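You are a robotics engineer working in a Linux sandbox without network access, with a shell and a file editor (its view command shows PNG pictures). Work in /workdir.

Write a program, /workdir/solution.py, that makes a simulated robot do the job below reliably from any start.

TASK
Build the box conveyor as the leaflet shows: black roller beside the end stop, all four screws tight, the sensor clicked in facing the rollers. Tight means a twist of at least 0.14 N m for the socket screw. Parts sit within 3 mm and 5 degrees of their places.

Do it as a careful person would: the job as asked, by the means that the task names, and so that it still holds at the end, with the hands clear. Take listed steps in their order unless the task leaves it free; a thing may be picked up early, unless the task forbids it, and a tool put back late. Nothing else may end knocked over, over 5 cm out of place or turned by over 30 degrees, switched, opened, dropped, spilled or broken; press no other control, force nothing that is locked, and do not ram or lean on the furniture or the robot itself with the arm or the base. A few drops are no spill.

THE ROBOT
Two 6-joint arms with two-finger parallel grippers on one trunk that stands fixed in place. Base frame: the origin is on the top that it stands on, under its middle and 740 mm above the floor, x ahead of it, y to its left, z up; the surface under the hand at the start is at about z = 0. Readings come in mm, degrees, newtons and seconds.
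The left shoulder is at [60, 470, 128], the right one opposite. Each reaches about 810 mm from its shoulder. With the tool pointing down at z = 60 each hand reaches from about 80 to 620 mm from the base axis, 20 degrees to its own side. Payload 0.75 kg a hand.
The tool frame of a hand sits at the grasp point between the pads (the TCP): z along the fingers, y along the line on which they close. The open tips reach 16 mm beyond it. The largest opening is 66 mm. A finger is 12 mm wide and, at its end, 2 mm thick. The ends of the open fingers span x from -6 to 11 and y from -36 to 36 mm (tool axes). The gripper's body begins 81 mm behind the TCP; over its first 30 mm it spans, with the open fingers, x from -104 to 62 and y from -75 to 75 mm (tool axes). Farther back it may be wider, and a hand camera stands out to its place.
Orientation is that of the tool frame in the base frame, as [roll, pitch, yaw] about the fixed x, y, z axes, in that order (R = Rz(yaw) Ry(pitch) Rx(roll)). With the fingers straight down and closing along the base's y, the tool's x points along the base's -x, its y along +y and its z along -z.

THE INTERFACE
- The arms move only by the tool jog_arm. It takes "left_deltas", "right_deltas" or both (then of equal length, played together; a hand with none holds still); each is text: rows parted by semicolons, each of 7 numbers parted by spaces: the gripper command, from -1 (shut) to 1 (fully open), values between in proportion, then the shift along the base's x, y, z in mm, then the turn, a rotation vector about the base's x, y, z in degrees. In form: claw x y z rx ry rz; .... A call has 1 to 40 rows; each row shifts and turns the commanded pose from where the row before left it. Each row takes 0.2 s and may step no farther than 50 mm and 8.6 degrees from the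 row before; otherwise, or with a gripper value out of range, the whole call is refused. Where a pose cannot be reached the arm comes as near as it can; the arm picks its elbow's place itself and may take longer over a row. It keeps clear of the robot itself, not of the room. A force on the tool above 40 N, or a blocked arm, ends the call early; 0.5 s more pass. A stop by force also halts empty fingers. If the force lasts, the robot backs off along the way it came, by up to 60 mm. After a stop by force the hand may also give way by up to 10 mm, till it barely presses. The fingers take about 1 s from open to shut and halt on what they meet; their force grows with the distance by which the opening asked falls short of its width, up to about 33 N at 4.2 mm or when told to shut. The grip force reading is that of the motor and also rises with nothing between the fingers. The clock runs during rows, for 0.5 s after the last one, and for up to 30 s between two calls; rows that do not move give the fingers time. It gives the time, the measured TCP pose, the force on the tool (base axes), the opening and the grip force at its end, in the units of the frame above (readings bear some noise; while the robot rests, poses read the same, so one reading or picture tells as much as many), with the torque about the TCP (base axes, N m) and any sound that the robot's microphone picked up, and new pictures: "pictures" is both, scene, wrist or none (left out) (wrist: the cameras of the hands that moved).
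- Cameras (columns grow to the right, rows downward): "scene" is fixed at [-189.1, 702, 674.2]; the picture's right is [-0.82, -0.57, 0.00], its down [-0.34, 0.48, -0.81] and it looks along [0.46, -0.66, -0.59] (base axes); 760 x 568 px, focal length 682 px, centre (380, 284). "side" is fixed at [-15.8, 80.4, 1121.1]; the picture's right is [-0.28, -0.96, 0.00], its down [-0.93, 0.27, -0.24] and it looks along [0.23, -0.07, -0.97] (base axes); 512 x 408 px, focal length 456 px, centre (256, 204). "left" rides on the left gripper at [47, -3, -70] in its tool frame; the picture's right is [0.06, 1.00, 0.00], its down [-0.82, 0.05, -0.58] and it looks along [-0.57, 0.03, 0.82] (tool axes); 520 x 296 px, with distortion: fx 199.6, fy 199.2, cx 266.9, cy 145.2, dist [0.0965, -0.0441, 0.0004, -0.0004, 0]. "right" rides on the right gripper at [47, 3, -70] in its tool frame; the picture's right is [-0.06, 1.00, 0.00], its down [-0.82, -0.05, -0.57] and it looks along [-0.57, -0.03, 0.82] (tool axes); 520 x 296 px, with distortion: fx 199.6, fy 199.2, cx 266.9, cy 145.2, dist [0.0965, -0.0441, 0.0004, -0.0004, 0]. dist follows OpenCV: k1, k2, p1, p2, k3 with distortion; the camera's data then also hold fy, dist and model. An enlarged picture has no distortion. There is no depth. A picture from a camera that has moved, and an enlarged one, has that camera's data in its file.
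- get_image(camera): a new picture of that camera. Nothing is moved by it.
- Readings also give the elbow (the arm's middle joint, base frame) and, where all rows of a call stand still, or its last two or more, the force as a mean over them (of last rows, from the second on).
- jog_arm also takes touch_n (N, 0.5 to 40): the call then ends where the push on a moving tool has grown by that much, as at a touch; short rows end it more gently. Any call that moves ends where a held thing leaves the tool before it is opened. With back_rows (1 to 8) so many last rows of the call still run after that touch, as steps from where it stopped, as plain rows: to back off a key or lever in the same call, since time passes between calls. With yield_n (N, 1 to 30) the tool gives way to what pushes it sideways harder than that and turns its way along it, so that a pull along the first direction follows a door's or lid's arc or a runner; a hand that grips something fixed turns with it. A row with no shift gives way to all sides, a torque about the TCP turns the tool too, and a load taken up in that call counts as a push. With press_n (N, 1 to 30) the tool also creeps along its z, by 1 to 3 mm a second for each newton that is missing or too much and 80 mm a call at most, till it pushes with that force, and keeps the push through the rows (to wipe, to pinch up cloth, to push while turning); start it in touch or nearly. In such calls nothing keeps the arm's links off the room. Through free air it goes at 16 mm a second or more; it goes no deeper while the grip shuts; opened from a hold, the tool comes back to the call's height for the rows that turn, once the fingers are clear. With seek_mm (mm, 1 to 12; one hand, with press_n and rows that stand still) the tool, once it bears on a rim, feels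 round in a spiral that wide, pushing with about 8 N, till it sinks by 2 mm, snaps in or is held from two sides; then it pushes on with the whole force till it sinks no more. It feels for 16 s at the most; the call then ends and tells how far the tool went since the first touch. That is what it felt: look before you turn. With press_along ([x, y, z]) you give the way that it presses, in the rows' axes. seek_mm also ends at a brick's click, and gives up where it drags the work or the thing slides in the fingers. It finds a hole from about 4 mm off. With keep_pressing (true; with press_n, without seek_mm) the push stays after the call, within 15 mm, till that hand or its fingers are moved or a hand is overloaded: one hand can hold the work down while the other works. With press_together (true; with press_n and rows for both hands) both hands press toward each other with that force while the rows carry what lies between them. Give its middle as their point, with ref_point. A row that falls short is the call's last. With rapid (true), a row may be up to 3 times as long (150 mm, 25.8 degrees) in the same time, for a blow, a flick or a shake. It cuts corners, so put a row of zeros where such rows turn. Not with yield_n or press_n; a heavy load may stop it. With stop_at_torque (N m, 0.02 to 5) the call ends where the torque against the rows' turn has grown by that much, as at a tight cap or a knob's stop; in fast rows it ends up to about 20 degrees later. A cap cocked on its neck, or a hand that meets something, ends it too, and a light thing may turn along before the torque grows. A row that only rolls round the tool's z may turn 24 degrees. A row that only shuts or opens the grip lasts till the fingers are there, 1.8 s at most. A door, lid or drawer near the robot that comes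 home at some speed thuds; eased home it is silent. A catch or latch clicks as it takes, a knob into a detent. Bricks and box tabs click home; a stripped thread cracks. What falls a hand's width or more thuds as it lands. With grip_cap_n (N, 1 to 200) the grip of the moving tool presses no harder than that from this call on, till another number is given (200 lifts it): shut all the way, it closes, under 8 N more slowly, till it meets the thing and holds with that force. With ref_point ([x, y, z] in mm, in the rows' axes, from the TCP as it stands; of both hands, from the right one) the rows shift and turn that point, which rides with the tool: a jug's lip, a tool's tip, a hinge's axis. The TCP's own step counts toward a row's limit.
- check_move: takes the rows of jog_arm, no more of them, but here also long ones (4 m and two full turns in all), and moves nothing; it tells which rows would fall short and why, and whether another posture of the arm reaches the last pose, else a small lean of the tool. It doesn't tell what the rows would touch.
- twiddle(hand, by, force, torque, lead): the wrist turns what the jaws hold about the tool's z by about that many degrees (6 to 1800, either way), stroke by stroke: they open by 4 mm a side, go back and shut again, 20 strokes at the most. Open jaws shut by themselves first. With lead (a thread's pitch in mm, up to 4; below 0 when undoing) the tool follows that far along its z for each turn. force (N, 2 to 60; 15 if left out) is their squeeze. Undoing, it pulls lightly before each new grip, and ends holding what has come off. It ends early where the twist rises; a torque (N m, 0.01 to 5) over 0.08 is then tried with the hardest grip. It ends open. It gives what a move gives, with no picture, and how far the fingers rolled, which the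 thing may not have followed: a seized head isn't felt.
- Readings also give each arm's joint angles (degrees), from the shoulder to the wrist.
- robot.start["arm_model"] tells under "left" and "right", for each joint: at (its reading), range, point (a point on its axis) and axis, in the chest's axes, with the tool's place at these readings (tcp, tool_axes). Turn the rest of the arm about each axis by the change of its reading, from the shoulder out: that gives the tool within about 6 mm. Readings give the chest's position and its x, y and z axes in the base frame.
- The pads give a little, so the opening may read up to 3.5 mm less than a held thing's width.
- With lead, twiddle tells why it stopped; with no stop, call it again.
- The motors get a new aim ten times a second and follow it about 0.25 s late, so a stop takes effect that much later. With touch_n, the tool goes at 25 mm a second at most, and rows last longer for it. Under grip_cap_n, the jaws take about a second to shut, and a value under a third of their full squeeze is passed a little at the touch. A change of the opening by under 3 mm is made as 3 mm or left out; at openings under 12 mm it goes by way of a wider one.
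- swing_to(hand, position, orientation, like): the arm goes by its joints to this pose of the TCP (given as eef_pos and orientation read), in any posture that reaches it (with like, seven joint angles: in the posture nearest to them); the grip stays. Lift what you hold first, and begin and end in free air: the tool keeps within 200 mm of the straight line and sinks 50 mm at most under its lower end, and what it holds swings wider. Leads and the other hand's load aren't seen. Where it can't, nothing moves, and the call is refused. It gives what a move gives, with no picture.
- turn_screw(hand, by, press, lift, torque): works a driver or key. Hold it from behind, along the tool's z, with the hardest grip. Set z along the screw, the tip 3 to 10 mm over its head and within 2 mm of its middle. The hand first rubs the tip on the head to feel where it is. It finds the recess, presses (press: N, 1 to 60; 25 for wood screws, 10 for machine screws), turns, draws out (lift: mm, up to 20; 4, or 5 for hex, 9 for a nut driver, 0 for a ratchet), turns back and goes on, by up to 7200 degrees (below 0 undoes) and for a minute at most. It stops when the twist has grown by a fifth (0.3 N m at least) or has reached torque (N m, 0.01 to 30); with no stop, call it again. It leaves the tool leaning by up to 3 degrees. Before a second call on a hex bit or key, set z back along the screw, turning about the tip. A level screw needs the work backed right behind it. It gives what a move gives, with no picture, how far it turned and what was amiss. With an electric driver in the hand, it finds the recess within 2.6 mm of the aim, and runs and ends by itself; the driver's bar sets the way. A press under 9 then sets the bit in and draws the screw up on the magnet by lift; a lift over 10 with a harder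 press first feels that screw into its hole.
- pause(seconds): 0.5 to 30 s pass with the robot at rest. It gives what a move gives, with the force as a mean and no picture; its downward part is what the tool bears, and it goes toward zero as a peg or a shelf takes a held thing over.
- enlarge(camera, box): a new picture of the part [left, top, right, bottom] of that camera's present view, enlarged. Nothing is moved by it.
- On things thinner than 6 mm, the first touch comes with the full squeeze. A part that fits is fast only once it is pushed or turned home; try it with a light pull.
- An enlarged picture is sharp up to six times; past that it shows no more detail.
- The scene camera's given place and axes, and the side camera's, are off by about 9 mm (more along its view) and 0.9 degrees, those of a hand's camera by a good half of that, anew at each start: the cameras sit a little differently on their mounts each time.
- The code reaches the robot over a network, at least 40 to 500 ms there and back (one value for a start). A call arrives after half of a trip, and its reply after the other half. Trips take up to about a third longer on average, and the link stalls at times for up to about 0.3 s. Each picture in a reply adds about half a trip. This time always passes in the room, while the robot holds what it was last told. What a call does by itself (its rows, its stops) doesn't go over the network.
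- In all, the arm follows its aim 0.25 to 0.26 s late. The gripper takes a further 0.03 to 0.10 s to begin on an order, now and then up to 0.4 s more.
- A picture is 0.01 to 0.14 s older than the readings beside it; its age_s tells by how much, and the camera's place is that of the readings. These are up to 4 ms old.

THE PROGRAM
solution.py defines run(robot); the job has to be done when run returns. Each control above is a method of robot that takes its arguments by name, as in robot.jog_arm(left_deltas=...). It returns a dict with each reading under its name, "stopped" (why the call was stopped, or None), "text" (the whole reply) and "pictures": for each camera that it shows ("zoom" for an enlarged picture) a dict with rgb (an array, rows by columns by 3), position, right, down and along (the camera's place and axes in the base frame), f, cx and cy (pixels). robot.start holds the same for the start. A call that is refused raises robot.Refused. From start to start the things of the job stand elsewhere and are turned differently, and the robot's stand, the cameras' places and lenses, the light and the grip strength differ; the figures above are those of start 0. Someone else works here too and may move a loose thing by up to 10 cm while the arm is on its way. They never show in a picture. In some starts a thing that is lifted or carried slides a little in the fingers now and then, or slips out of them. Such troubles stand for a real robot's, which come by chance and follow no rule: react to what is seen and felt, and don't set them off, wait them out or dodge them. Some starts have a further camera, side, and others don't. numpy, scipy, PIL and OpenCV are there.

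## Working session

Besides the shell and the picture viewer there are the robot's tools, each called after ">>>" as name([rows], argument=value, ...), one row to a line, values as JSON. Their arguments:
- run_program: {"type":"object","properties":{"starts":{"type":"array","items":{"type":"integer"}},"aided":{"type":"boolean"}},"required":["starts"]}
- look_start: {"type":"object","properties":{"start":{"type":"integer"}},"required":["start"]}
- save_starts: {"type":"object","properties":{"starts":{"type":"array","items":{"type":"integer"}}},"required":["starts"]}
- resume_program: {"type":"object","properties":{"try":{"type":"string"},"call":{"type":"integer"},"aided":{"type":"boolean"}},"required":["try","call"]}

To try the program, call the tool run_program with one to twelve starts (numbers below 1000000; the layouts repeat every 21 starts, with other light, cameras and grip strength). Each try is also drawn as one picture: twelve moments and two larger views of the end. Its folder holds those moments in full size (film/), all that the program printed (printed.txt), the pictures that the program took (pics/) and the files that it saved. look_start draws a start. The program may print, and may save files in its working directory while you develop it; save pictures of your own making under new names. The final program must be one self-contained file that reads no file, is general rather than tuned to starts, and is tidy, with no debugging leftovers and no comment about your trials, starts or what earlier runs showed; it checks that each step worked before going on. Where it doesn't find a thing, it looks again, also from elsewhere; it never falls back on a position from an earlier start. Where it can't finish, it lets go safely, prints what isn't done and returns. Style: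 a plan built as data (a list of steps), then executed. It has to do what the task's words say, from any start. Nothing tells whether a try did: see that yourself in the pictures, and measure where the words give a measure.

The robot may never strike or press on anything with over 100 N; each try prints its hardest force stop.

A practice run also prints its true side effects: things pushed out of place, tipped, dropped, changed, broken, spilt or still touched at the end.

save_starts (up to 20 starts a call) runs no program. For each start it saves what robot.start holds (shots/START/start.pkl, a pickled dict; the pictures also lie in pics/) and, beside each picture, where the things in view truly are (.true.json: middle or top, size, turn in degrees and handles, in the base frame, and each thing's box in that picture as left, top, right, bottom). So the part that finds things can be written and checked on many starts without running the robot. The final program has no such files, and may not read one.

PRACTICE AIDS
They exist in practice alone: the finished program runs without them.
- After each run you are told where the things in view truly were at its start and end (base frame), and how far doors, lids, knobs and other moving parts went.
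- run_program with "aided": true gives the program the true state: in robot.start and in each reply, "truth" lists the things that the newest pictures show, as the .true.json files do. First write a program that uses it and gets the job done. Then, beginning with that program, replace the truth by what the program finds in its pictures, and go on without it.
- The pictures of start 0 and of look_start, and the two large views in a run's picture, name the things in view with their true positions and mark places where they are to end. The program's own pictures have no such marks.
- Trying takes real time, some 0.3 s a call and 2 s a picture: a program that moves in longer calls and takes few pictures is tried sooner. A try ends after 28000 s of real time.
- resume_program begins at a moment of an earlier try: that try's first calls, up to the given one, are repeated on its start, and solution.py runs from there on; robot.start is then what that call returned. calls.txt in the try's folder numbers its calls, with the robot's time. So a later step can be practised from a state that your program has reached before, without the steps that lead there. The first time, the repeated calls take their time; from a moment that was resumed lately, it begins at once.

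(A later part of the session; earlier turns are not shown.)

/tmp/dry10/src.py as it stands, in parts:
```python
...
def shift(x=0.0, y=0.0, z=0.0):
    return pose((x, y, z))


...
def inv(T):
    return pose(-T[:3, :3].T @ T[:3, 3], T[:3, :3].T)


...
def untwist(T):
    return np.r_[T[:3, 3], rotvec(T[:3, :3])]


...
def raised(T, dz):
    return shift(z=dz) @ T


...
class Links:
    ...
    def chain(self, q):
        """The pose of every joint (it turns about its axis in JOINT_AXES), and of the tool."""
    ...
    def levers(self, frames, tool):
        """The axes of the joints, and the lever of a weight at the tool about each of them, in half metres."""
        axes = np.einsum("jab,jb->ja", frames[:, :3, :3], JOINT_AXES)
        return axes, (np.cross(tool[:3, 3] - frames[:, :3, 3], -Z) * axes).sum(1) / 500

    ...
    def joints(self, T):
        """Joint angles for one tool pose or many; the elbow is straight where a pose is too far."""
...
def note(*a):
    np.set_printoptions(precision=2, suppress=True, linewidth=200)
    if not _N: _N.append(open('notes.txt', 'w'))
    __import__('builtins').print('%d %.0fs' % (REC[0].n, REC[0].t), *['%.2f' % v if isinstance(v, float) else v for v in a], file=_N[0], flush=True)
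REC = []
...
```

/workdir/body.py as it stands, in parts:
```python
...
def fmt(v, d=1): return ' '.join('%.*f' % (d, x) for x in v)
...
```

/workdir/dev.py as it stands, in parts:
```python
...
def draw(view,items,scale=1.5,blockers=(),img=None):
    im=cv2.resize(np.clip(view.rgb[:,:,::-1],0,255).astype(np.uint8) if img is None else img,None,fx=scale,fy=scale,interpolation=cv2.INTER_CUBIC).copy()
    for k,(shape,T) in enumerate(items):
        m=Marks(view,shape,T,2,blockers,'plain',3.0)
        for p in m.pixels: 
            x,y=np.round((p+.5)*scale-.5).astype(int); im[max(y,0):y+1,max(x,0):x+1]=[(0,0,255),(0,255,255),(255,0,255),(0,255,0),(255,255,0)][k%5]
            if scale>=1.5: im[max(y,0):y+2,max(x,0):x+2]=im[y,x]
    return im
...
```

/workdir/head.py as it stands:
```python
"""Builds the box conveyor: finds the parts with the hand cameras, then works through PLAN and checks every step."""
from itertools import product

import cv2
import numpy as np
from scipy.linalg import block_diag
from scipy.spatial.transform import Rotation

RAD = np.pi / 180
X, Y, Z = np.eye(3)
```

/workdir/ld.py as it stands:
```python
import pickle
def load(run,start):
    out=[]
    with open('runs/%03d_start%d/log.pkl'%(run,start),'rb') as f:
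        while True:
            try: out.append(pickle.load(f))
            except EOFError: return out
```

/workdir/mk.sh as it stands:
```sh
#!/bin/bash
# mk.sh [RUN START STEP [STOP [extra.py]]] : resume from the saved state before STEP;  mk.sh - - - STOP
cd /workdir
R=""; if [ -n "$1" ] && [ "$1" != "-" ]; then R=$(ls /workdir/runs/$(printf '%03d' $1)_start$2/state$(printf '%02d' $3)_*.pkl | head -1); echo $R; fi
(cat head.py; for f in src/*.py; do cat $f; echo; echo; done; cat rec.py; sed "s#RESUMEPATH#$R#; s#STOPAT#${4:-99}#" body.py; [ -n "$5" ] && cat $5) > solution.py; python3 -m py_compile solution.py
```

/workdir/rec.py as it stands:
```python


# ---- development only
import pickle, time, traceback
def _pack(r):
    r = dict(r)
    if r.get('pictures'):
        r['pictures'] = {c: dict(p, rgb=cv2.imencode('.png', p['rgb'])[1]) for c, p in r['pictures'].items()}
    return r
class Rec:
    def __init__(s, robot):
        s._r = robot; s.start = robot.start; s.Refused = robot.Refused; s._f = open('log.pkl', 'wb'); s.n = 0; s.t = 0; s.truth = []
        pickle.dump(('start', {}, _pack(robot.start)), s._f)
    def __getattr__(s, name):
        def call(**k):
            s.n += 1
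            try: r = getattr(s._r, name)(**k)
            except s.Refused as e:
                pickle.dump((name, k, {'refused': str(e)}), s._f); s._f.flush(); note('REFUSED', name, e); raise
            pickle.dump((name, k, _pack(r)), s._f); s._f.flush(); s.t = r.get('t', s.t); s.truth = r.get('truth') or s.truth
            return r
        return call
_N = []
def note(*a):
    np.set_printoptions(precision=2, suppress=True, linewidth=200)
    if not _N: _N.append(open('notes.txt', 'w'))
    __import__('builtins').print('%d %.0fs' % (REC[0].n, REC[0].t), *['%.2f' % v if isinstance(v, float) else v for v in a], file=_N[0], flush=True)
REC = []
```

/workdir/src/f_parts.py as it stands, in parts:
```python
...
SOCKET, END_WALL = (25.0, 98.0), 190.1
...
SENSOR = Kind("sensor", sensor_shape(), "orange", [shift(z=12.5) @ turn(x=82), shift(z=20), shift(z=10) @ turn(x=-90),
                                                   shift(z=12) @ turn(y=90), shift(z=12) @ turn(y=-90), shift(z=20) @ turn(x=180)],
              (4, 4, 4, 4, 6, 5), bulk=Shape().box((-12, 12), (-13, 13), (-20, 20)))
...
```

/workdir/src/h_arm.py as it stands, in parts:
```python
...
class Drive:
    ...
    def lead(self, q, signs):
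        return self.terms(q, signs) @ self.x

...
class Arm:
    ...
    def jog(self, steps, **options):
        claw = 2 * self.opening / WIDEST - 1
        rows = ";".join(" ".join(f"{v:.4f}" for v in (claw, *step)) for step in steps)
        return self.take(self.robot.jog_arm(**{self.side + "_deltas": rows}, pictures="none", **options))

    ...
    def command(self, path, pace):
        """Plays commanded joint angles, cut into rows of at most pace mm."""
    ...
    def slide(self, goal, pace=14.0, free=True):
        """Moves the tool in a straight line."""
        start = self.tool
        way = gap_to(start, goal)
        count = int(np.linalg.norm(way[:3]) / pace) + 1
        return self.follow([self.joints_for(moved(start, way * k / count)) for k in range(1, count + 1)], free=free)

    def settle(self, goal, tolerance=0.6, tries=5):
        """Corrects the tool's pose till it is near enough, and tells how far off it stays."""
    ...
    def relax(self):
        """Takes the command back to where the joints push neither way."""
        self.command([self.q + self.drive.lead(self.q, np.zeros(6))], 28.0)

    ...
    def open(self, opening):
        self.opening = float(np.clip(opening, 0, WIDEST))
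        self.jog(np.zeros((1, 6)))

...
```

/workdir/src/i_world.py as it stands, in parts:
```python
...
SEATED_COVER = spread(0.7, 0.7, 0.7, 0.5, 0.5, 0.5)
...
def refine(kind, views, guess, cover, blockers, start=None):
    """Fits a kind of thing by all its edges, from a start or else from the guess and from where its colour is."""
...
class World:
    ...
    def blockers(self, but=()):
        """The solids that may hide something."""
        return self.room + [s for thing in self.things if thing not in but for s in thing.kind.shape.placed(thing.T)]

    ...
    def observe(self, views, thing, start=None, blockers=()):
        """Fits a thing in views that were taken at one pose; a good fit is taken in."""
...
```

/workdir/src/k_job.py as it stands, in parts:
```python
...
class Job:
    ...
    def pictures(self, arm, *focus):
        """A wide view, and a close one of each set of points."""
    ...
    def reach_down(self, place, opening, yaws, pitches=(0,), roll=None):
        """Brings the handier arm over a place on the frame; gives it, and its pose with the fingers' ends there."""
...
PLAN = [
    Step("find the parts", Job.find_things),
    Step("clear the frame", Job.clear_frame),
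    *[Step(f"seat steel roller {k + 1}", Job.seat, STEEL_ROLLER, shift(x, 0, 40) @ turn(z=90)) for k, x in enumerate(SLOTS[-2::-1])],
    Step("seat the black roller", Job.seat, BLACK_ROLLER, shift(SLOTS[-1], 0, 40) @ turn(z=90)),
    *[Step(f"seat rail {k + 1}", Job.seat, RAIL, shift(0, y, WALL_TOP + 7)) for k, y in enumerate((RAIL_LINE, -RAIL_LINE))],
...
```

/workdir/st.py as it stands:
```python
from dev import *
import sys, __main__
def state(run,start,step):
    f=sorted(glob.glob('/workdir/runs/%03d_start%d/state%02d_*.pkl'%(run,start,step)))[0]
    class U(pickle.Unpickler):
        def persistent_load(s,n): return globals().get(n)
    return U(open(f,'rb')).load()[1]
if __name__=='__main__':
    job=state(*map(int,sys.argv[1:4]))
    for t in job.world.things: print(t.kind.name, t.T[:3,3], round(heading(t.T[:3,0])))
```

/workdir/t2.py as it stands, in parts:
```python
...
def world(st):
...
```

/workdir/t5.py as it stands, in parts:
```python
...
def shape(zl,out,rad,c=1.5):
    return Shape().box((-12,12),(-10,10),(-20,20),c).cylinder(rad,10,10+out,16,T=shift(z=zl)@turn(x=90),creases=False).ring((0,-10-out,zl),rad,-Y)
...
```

```bash
cd /workdir && cat > x21.py <<'E'
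KQ = np.array([1.4, 1.4, 1.4, 0.175, 0.175, 0.175])
def _jac(arm, q):
    frames, tool = arm.links.chain(q)
    axes = arm.links.levers(frames, tool)[0]
    return np.vstack([np.cross(axes, tool[:3, 3] - frames[:, :3, 3]).T / 1000, axes.T])
def _rep(tag, arm, reply):
    W = np.r_[reply[arm.side + "_ft_force"], reply[arm.side + "_wrist_torque"]]
    t = [t for t in REC[0].truth if t['name'] == 'box sensor'][0]
    note(tag, fmt(arm.reading[:3, 3]), fmt(reply[arm.side + "_orientation"]), 'F', fmt(W[:3]), 'tau', fmt(-_jac(arm, arm.q).T @ W, 2), 'lead', fmt(arm.links.joints(arm.drive.aim) - arm.q, 2),
         t['centre'], t['tilt'], t['foot_top_z'], [l for l in reply["text"].split("\n") if not l.startswith(("left", "right", "chest", "t:"))])
def _press(self, step):
    frame = self.world.frame
    arm, T = self.reach_down(step.seat @ shift(z=-3), 36, (90, -90), (0, 4, -4, 8, -8, 14, -14, 20, -20))
    T = T @ shift(-2.0)
    self.world.observe(self.pictures(arm), frame)
    arm.settle(raised(frame.T @ T, 8), 0.7, 3)
    arm.slide(frame.T @ T, pace=4)
    arm.relax()
    arm.open(0)
    q0 = arm.q.copy()
    for force in (0, 4, 8, 12, 16, 20, 24, 28, 0):
        tau = _jac(arm, q0).T @ np.array([0, 0, -force, 0, 0, 0])
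        arm.command([q0 + arm.drive.lead(q0, np.sign(tau) * (np.abs(tau) > 0.1)) + tau / KQ], 4.0)
        _rep(force, arm, arm.jog(np.zeros((3, 6))))
    for force in (-3, -6, 0):
        tau = _jac(arm, q0).T @ np.array([0, 0, -force, 0, 0, 0])
        arm.command([q0 + arm.drive.lead(q0, np.sign(tau) * (np.abs(tau) > 0.1)) + tau / KQ], 4.0)
        _rep(force, arm, arm.jog(np.zeros((3, 6))))
    arm.open(36)
    arm.slide(raised(frame.T @ T, 45))
    return True
PLAN[21].action = _press
E
./mk.sh 22 10 21 22 x21.py
```

```text
/workdir/runs/022_start10/state21_339.pkl
```

>>> resume_program(try="022_start10", call=1194, aided=true)

```text
start 10: the program ran to its end; ended at 2486 s after 336 calls; force stops 20, the hardest at 40 N; side effects: conveyor eye is still touched; picture: runs/025_start10/film.png
truly, at the start (base frame, mm): steel roller middle [351.0, 502.0, 14.0], turned 119.0 degrees; steel roller middle [280.0, 384.0, 22.0], turned -90.0 degrees; steel roller middle [280.0, 336.0, 22.0], turned -90.0 degrees; steel roller middle [210.0, 237.0, 14.0], turned 108.0 degrees; steel roller middle [486.0, 415.0, 22.0], turned -83.0 degrees; steel roller middle [492.0, 368.0, 22.0], turned -83.0 degrees; brake roller middle [462.0, 240.0, 14.0], turned 77.0 degrees; guide rail middle [455.0, 22.0, 19.0], turned -87.0 degrees; guide rail middle [515.0, 25.0, 19.0], turned -87.0 degrees; end stop middle [455.0, -240.0, 16.0], turned 12.0 degrees; socket screw middle [136.0, -238.0, 18.0], turned -64.0 degrees; socket screw middle [284.0, -177.0, 5.0], turned -141.0 degrees; socket screw middle [169.0, -306.0, 18.0], turned -64.0 degrees; socket screw middle [186.0, -340.0, 18.0], turned -64.0 degrees; box sensor middle [355.0, -444.0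, 11.0], turned -95.0 degrees; roller rest middle [492.0, 368.0, 14.0], turned -83.0 degrees
truly, at the end (base frame, mm): steel roller middle [302.0, 185.0, 40.0], turned -90.0 degrees; steel roller middle [303.0, 135.0, 40.0], turned -90.0 degrees; steel roller middle [303.0, 85.0, 40.0], turned 90.0 degrees; steel roller middle [303.0, -65.0, 40.0], turned 90.0 degrees; steel roller middle [304.0, 35.0, 40.0], turned 90.0 degrees; steel roller middle [304.0, -15.0, 40.0], turned -90.0 degrees; brake roller middle [303.0, -115.0, 40.0], turned 90.0 degrees; guide rail middle [234.0, 35.0, 57.0], turned -90.0 degrees; guide rail middle [372.0, 35.0, 57.0], turned -90.0 degrees; end stop middle [303.0, -155.0, 56.0], turned -90.0 degrees; socket screw middle [372.0, -90.0, 58.0], turned -169.0 degrees; socket screw middle [234.0, 160.0, 58.0], turned -63.0 degrees; socket screw middle [234.0, -90.0, 58.0], turned -54.0 degrees; socket screw middle [372.0, 160.0, 58.0], turned -175.0 degrees; box sensor middle [399.0, 10.0, 66.0], turned -90.0 degrees; rail rest middle [485.0, 23.0, 6.0], turned -87.0 degrees
2486FAIL
```

```bash
cd /workdir && cat runs/025_start10/notes.txt | cut -c1-420 | head -34
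```

```text
0 0s STEP 21 click the sensor in
1 1896s    open l 36 gap 35.9
2 1900s    move r tool 298.7 -409.2 225.4 miss -1.3 0.7 0.4 F 12 3 4 
3 1905s    move l tool 397.3 14.1 103.3 miss -0.7 3.7 -1.6 F -14 21 -1 
5 1907s    move l tool 399.3 12.0 87.6 miss -0.6 1.5 -0.6 F -14 22 -4 
6 1908s    move l tool 399.4 13.2 85.0 miss -0.5 2.8 -3.2 F -15 23 -4 
7 1910s    move l tool 398.9 12.2 83.8 miss -1.0 1.8 -4.4 F -15 24 -4 
8 1911s    move l tool 399.6 11.0 77.3 miss -0.4 0.6 -2.9 F -1 -2 5 
10 1914s    open l 0 gap 22.9
12 1916s 0 402.0 10.4 76.6 178.9 8.5 178.4 F 13.9 -21.6 5.4 tau 0.94 3.97 6.77 -0.12 4.74 -0.00 lead -0.02 -1.37 -1.12 -0.16 0.65 -0.34 [399.0, 11.0, 67.0] 2 [47.0, 88.0] []
14 1920s 4 401.8 10.5 76.2 179.4 8.3 178.6 F -5.6 9.8 11.6 tau -0.79 6.65 1.80 -0.48 -1.48 0.08 lead -0.17 2.05 -0.51 -0.49 1.60 -0.30 [399.0, 11.0, 67.0] 2 [47.0, 87.0] []
15 1922s !! click the sensor in: the left arm was stopped: stopped in row 6 (left hand): the force on the tool passed its limit at 40 N (the readings are from after the stop); the commanded pose is now the measured one
16 1924s    open l 26 gap 25.9
17 1926s    move l tool 395.2 15.7 103.4 miss -1.0 -0.6 -1.4 F 4 -6 -5 
18 1927s    open l 36 gap 35.9
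19 1929s    move l tool 395.6 10.6 102.7 miss -2.4 0.2 -2.2 F -15 25 -6 
21 1931s    move l tool 397.1 9.0 84.7 miss -2.9 -1.4 -3.5 F -1 -0 5 
22 1932s    move l tool 400.9 11.7 86.4 miss 0.9 1.3 -1.9 F 11 -19 -1 
23 1933s    move l tool 400.0 9.6 92.5 miss -0.0 -0.8 4.2 F 20 -27 3 
24 1935s    move l tool 399.5 11.0 77.2 miss -0.5 0.6 -3.1 F -11 16 -0 
26 1938s    open l 0 gap 22.9
28 1940s 0 401.3 10.2 74.9 178.9 8.4 178.2 F 1.1 -2.1 0.0 tau 0.22 0.28 0.67 -0.00 0.63 0.01 lead -0.04 -1.53 -1.07 -0.02 0.56 -0.14 [399.0, 11.0, 68.0] 3 [47.0, 89.0] ['stops so far: 1, the hardest at 40 N']
30 1944s 4 400.9 10.3 73.6 179.1 8.2 178.2 F 9.4 -13.5 18.5 tau 0.22 11.27 9.19 -0.64 3.32 0.03 lead -0.11 1.65 -0.21 -0.50 1.25 -0.21 [399.0, 11.0, 67.0] 1 [46.0, 87.0] ['stops so far: 1, the hardest at 40 N']
32 1948s 8 400.9 10.3 73.6 179.2 8.0 178.4 F -6.2 12.4 18.7 tau -1.35 10.51 3.43 -0.78 -1.92 0.04 lead -0.18 3.22 0.82 -0.88 1.71 -0.13 [399.0, 11.0, 67.0] 1 [46.0, 87.0] ['stops so far: 1, the hardest at 40 N']
33 1949s !! click the sensor in: the left arm was stopped: stopped in row 3 (left hand): the force on the tool passed its limit at 40 N (the readings are from after the stop); the commanded pose is now the measured one
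34 1951s    open l 26 gap 25.9
35 1953s    move l tool 392.3 15.9 101.8 miss -2.6 -0.8 -2.9 F 2 -4 -8 
36 1954s    open l 36 gap 36.3
37 1961s    move l tool 399.0 11.4 101.7 miss 0.9 1.0 -3.3 F -17 25 -6 
39 1963s    move l tool 400.1 11.6 85.8 miss 0.1 1.2 -2.4 F 1 1 5 
40 1964s    move l tool 399.2 11.6 87.3 miss -0.8 1.2 -0.9 F 16 -22 -0 
41 1965s    move l tool 399.7 11.4 87.5 miss -0.3 1.0 -0.7 F -9 11 1 
42 1966s    move l tool 400.6 10.6 76.6 miss 0.6 0.2 -3.6 F 1 -3 5 
44 1969s    open l 0 gap 22.9
```

```bash
cd /workdir && cat > q8.py <<'E'
from ld import load
import sys
L=load(25,10); last=None
for i,(n,k,r) in enumerate(L):
    t=[(t['centre'],t['tilt'],t['foot_top_z']) for t in r.get('truth',[]) if 'sensor' in t['name']]
    extra=[l for l in r.get('text','').split('\n') if not l.startswith(("left", "right", "chest", "t:",'stops so','enlarged','zoom'))]
    if n=='jog_arm' and (t!=last or [e for e in extra if 'stopped in' not in e]) and i<130: print(i,t,r.get('left_ft_force'),r.get('left_eef_pos'),[e[:150] for e in extra])
    if n=='jog_arm': last=t
keys=set()
for n,k,r in L: keys|=set(r)
print(sorted(k for k in keys if not k.startswith(('left','right'))))
E
python3 q8.py; grep -n "tau" runs/025_start10/notes.txt | cut -c1-260 | sed -n '6,14p'
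```

```text
1 [([399.0, 10.0, 67.0], 0, [47.0, 87.0])] [10.3, -1.5, 3.6] [301.0, 413.9, 225.1] []
3 [([399.0, 9.0, 68.0], 5, [47.0, 89.0])] [-13.7, 20.6, -0.7] [399.9, 13.3, 103.9] []
5 [([399.0, 10.0, 67.0], 0, [47.0, 87.0])] [-13.6, 21.7, -3.9] [401.6, 11.2, 88.4] []
10 [([399.0, 11.0, 68.0], 2, [47.0, 88.0])] [11.8, -15.9, 1.2] [401.9, 10.4, 76.9] []
11 [([399.0, 11.0, 67.0], 2, [47.0, 88.0])] [15.6, -25.2, 6.5] [402.0, 10.3, 76.5] []
13 [([399.0, 11.0, 67.0], 2, [47.0, 87.0])] [-7.8, 10.6, 12.4] [401.8, 10.5, 76.3] []
15 [([399.0, 10.0, 66.0], 1, [46.0, 86.0])] [-10.9, 16.9, -0.8] [402.1, 10.1, 75.1] ['heard: snap', 'stopped in row 6 (left hand): the force on the tool passed its limit at 40 N (the readings are from after the stop); the commanded pose is now the mea']
16 [([399.0, 10.0, 66.0], 0, [46.0, 86.0])] [-10.2, 14.4, -4.4] [402.0, 10.3, 75.5] []
17 [([399.0, 12.0, 69.0], 7, [47.0, 90.0])] [4.5, -6.1, -5.1] [397.5, 15.0, 104.1] ['heard: pop']
26 [([399.0, 11.0, 68.0], 3, [47.0, 88.0])] [14.7, -22.5, 3.2] [401.3, 10.2, 74.7] []
28 [([399.0, 11.0, 68.0], 3, [47.0, 89.0])] [1.1, -2.1, 0.0] [401.3, 10.2, 74.9] []
29 [([399.0, 11.0, 67.0], 2, [46.0, 87.0])] [10.2, -14.4, 20.1] [401.0, 10.3, 73.6] []
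30 [([399.0, 11.0, 67.0], 1, [46.0, 87.0])] [9.4, -13.5, 18.5] [400.9, 10.3, 73.6] []
33 [([399.0, 10.0, 67.0], 1, [47.0, 88.0])] [-7.5, 11.5, 0.6] [401.2, 10.0, 74.3] ['stopped in row 3 (left hand): the force on the tool passed its limit at 40 N (the readings are from after the stop); the commanded pose is now the mea']
34 [([399.0, 10.0, 67.0], 0, [47.0, 87.0])] [-8.2, 11.9, -4.0] [401.2, 10.0, 75.3] []
35 [([399.0, 12.0, 68.0], 7, [47.0, 90.0])] [1.8, -3.7, -7.9] [394.7, 15.2, 102.4] []
44 [([399.0, 10.0, 68.0], 1, [47.0, 88.0])] [0.3, -0.9, 0.6] [402.6, 10.1, 75.8] []
45 [([399.0, 10.0, 68.0], 1, [48.0, 88.0])] [8.5, -11.5, 3.0] [402.7, 10.0, 75.9] []
46 [([399.0, 10.0, 68.0], 1, [47.0, 88.0])] [7.6, -11.1, 2.2] [402.7, 10.0, 75.8] []
47 [([399.0, 10.0, 66.0], 1, [46.0, 86.0])] [14.5, -20.1, 23.6] [402.7, 10.0, 74.2] ['heard: snap']
50 [([399.0, 10.0, 66.0], 0, [46.0, 86.0])] [-10.1, 15.6, -4.8] [402.7, 10.1, 74.7] []
51 [([399.0, 12.0, 68.0], 7, [47.0, 90.0])] [4.1, -8.3, -5.7] [397.7, 15.0, 103.0] ['heard: pop']
55 [([399.0, 10.0, 67.0], 0, [47.0, 87.0])] [-4.0, 7.0, 2.6] [394.9, 6.5, 90.2] []
60 [([399.0, 11.0, 67.0], 1, [47.0, 88.0])] [3.1, -4.5, -0.7] [396.6, 10.1, 78.8] []
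61 [([399.0, 11.0, 68.0], 1, [47.0, 88.0])] [-2.4, 4.1, -0.4] [396.6, 10.2, 78.9] []
62 [([399.0, 10.0, 68.0], 1, [48.0, 88.0])] [-1.8, 3.3, 0.4] [396.7, 10.1, 79.1] []
63 [([399.0, 10.0, 66.0], 1, [46.0, 86.0])] [15.2, -20.2, 22.3] [396.9, 10.0, 77.3] ['heard: snap']
66 [([399.0, 10.0, 66.0], 0, [46.0, 86.0])] [-7.5, 12.1, -2.8] [396.9, 9.7, 77.4] []
67 [([399.0, 12.0, 68.0], 6, [47.0, 90.0])] [1.2, -1.9, -8.7] [394.0, 14.5, 104.7] ['heard: pop']
68 [([399.0, 10.0, 67.0], 0, [47.0, 87.0])] [3.8, -4.9, -5.5] [394.0, 14.6, 105.5] []
76 [([399.0, 11.0, 68.0], 2, [47.0, 88.0])] [-0.9, 2.4, 0.0] [400.2, 10.2, 75.4] []
77 [([399.0, 11.0, 68.0], 2, [47.0, 89.0])] [-2.6, 4.7, 0.2] [400.2, 10.2, 75.6] []
78 [([399.0, 11.0, 68.0], 2, [48.0, 89.0])] [-1.3, 2.6, -0.9] [400.2, 10.2, 75.9] []
79 [([399.0, 11.0, 67.0], 1, [47.0, 87.0])] [6.3, -7.4, 18.3] [400.1, 10.3, 74.6] []
81 [([399.0, 10.0, 66.0], 1, [46.0, 86.0])] [-11.9, 18.2, -2.8] [400.7, 10.0, 73.7] ['heard: snap', 'stopped in row 6 (left hand): the force on the tool passed its limit at 40 N (the readings are from after the stop); the commanded pose is now the mea']
82 [([399.0, 10.0, 66.0], 0, [46.0, 86.0])] [-10.2, 15.0, -3.5] [400.5, 10.3, 74.0] []
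83 [([399.0, 12.0, 68.0], 7, [47.0, 90.0])] [0.7, -4.2, -7.2] [396.0, 14.9, 101.9] ['heard: pop']
92 [([399.0, 11.0, 68.0], 1, [47.0, 88.0])] [-4.3, 7.4, 0.2] [401.6, 10.3, 81.2] []
93 [([399.0, 11.0, 68.0], 1, [48.0, 88.0])] [10.1, -15.8, 3.1] [401.6, 10.2, 81.3] []
95 [([399.0, 11.0, 67.0], 1, [47.0, 87.0])] [-6.2, 11.9, 10.1] [401.3, 10.0, 80.5] []
97 [([399.0, 10.0, 66.0], 0, [46.0, 86.0])] [-15.4, 23.2, -3.3] [401.4, 9.9, 79.6] ['heard: snap', 'stopped in row 5 (left hand): the force on the tool passed its limit at 40 N (the readings are from after the stop); the commanded pose is now the mea']
99 [([399.0, 12.0, 68.0], 7, [47.0, 90.0])] [1.1, -1.8, -8.6] [396.1, 16.3, 107.3] ['heard: pop']
108 [([400.0, 9.0, 67.0], 1, [47.0, 88.0])] [10.2, -16.3, 4.6] [404.4, 9.2, 80.1] []
111 [([399.0, 10.0, 67.0], 1, [47.0, 87.0])] [-10.3, 14.5, 11.5] [404.0, 9.7, 79.6] []
112 [([399.0, 10.0, 66.0], 1, [46.0, 86.0])] [-5.8, 9.1, 13.6] [404.3, 9.8, 78.7] ['heard: snap']
113 [([399.0, 10.0, 66.0], 0, [46.0, 86.0])] [5.7, -6.7, 28.9] [403.9, 9.9, 78.5] []
117 [([399.0, 12.0, 69.0], 8, [47.0, 90.0])] [15.0, -22.9, 0.9] [395.5, 16.2, 106.8] ['heard: pop']
120 [([399.0, 10.0, 67.0], 0, [47.0, 87.0])] [-15.3, 21.4, -4.0] [397.1, 10.4, 98.0] []
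['0.96 times; it has an f, cx and cy of its own', '3.29 times; it has an f, cx and cy of its own', 'arm_model', 'chest axes', 'chest position', 'heard', 'pictures', 'stopped', 'stopped in row 2 (left hand)', 'stopped in row 3 (left hand)', 'stopped in row 5 (left hand)', 'stopped in row 6 (left hand)', 'stops so far', 't', 'text', 'truth']
35:46 1971s 0 402.7 10.0 75.8 179.0 8.1 178.8 F 7.6 -11.1 2.2 tau 0.28 1.55 3.15 -0.15 2.29 -0.03 lead -0.02 -1.64 -0.78 0.00 0.33 -0.12 [399.0, 10.0, 68.0] 1 [47.0, 88.0] ['stops so far: 2, the hardest at 40 N']
36:48 1976s 4 402.7 10.0 74.2 179.3 7.9 178.9 F 12.0 -17.8 22.4 tau 0.51 13.57 11.24 -0.61 4.16 0.01 lead -0.14 1.52 0.06 -0.41 1.13 -0.13 [399.0, 10.0, 66.0] 1 [46.0, 86.0] ['stops so far: 2, the hardest at 40 N']
47:62 2001s 0 396.7 10.1 79.1 -179.2 -8.8 -1.1 F -1.8 3.3 0.4 tau -0.24 0.13 -0.61 -0.00 -0.65 -0.02 lead 0.05 -1.67 -0.39 0.05 -0.06 -0.03 [399.0, 10.0, 68.0] 1 [48.0, 88.0] ['stops so far: 3, the hardest at 40 N']
48:64 2005s 4 396.9 10.0 77.3 -179.4 -8.6 -1.1 F 13.8 -19.7 22.7 tau 0.22 13.78 12.06 -0.80 4.75 0.02 lead -0.06 1.33 0.68 -0.45 0.63 -0.15 [399.0, 10.0, 66.0] 1 [46.0, 86.0] ['stops so far: 3, the hardest at 40 N']
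59:78 2031s 0 400.2 10.2 75.9 178.6 8.5 178.5 F -1.3 2.6 -0.9 tau -0.26 -0.18 -0.42 0.05 -0.10 0.04 lead 0.03 -1.75 -0.48 -0.03 -0.06 0.02 [399.0, 11.0, 68.0] 2 [48.0, 89.0] ['stops so far: 4, the hardest at 40 N']
60:80 2035s 4 400.1 10.2 74.5 178.8 8.3 178.8 F 6.5 -7.1 19.1 tau -0.67 11.13 7.75 -0.81 1.84 0.06 lead -0.05 1.30 0.58 -0.55 0.50 0.23 [399.0, 11.0, 67.0] 1 [47.0, 87.0] ['stops so far: 4, the hardest at 40 N']
71:94 2055s 0 401.5 10.2 81.3 178.9 8.8 178.4 F 9.9 -14.7 2.3 tau 0.41 1.77 4.11 -0.11 3.19 0.01 lead -0.01 -1.80 -0.52 -0.02 -0.03 0.00 [399.0, 11.0, 68.0] 1 [48.0, 88.0] ['stops so far: 5, the hardest at 40 N']
72:96 2059s 4 401.3 10.0 80.5 178.8 8.8 178.5 F -5.7 9.8 11.5 tau -0.68 6.69 1.87 -0.56 -1.44 0.04 lead 0.04 1.11 0.89 -0.88 0.23 0.17 [399.0, 11.0, 67.0] 1 [47.0, 87.0] ['stops so far: 5, the hardest at 40 N']
83:110 2079s 0 404.4 9.2 80.2 179.1 8.9 178.6 F 2.7 -4.5 -0.3 tau 0.33 0.05 0.98 0.01 1.01 -0.03 lead -0.00 -1.84 -0.55 -0.01 0.02 -0.12 [400.0, 9.0, 67.0] 1 [47.0, 88.0] ['stops so far: 6, the hardest at 40 N']
```

```bash
cd /workdir && cat > q7.py <<'E'
from st import *
from ld import load
job=state(22,10,21); L=load(25,10)
print([ (i,r['heard']) for i,(n,k,r) in enumerate(L) if 'heard' in r][:4])
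L=load(23,10)
def view(i,arm):
    p=dict(list(L[i][2]['pictures'].values())[0]); p['rgb']=cv2.imdecode(p['rgb'],1)
    return arm.eye.view(p,L[i-1][2].get('left_finger_gap') or L[i-2][2].get('left_finger_gap'))
arm=job.arms[0]
print([(i,k.get('box')) for i,(n,k,r) in enumerate(L) if n=='enlarge'][:30])
ims=[]
for ids in ((4,5),(92,93)):
    vs=[view(i,arm) for i in ids]
    job.world.observe(vs,job.world.frame)
    T=job.world.frame.T@shift(*SOCKET,67)
    f=refine(SENSOR,vs,T,SEATED_COVER,job.world.blockers()); print(f.share,f.count,f.fill,untwist(inv(T)@f.T))
    ims.append(draw(vs[1],[(SENSOR.shape,f.T)],2,job.world.blockers()))
cv2.imwrite('o.png',np.hstack([np.pad(i,((0,800-i.shape[0]),(0,0),(0,0))) if i.shape[0]<800 else i[:800] for i in ims]))
E
python3 q7.py
```

```text
[(15, 'snap'), (17, 'pop'), (47, 'snap'), (51, 'pop')]
[(4, [0, 0, 520, 296]), (5, [216, 46, 320, 135]), (8, [0, 0, 520, 296]), (9, [219, 44, 323, 134]), (12, [0, 0, 520, 296]), (13, [220, 44, 324, 133]), (16, [0, 0, 520, 296]), (17, [221, 44, 325, 133]), (20, [0, 0, 520, 296]), (21, [222, 45, 326, 135]), (24, [0, 0, 520, 296]), (25, [221, 46, 325, 136]), (28, [0, 0, 520, 296]), (29, [222, 48, 326, 137]), (33, [0, 0, 520, 296]), (34, [219, 50, 323, 140]), (38, [0, 0, 520, 296]), (39, [219, 48, 323, 139]), (43, [0, 0, 520, 296]), (44, [221, 49, 325, 139]), (48, [0, 0, 520, 296]), (49, [219, 50, 323, 140]), (53, [0, 0, 520, 296]), (54, [220, 46, 324, 136]), (57, [0, 0, 520, 296]), (58, [225, 43, 329, 130]), (61, [0, 0, 520, 296]), (62, [220, 48, 324, 137]), (65, [0, 0, 520, 296]), (66, [220, 48, 324, 138])]
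0.7485729471336312 414.36786446504675 0.4 [ 0.18 -0.71  1.04 -2.02  0.04 -0.12]
0.739381258172717 416.9647740703522 0.4 [-0.02 -1.03  0.2  -2.21 -0.23  0.44]
```

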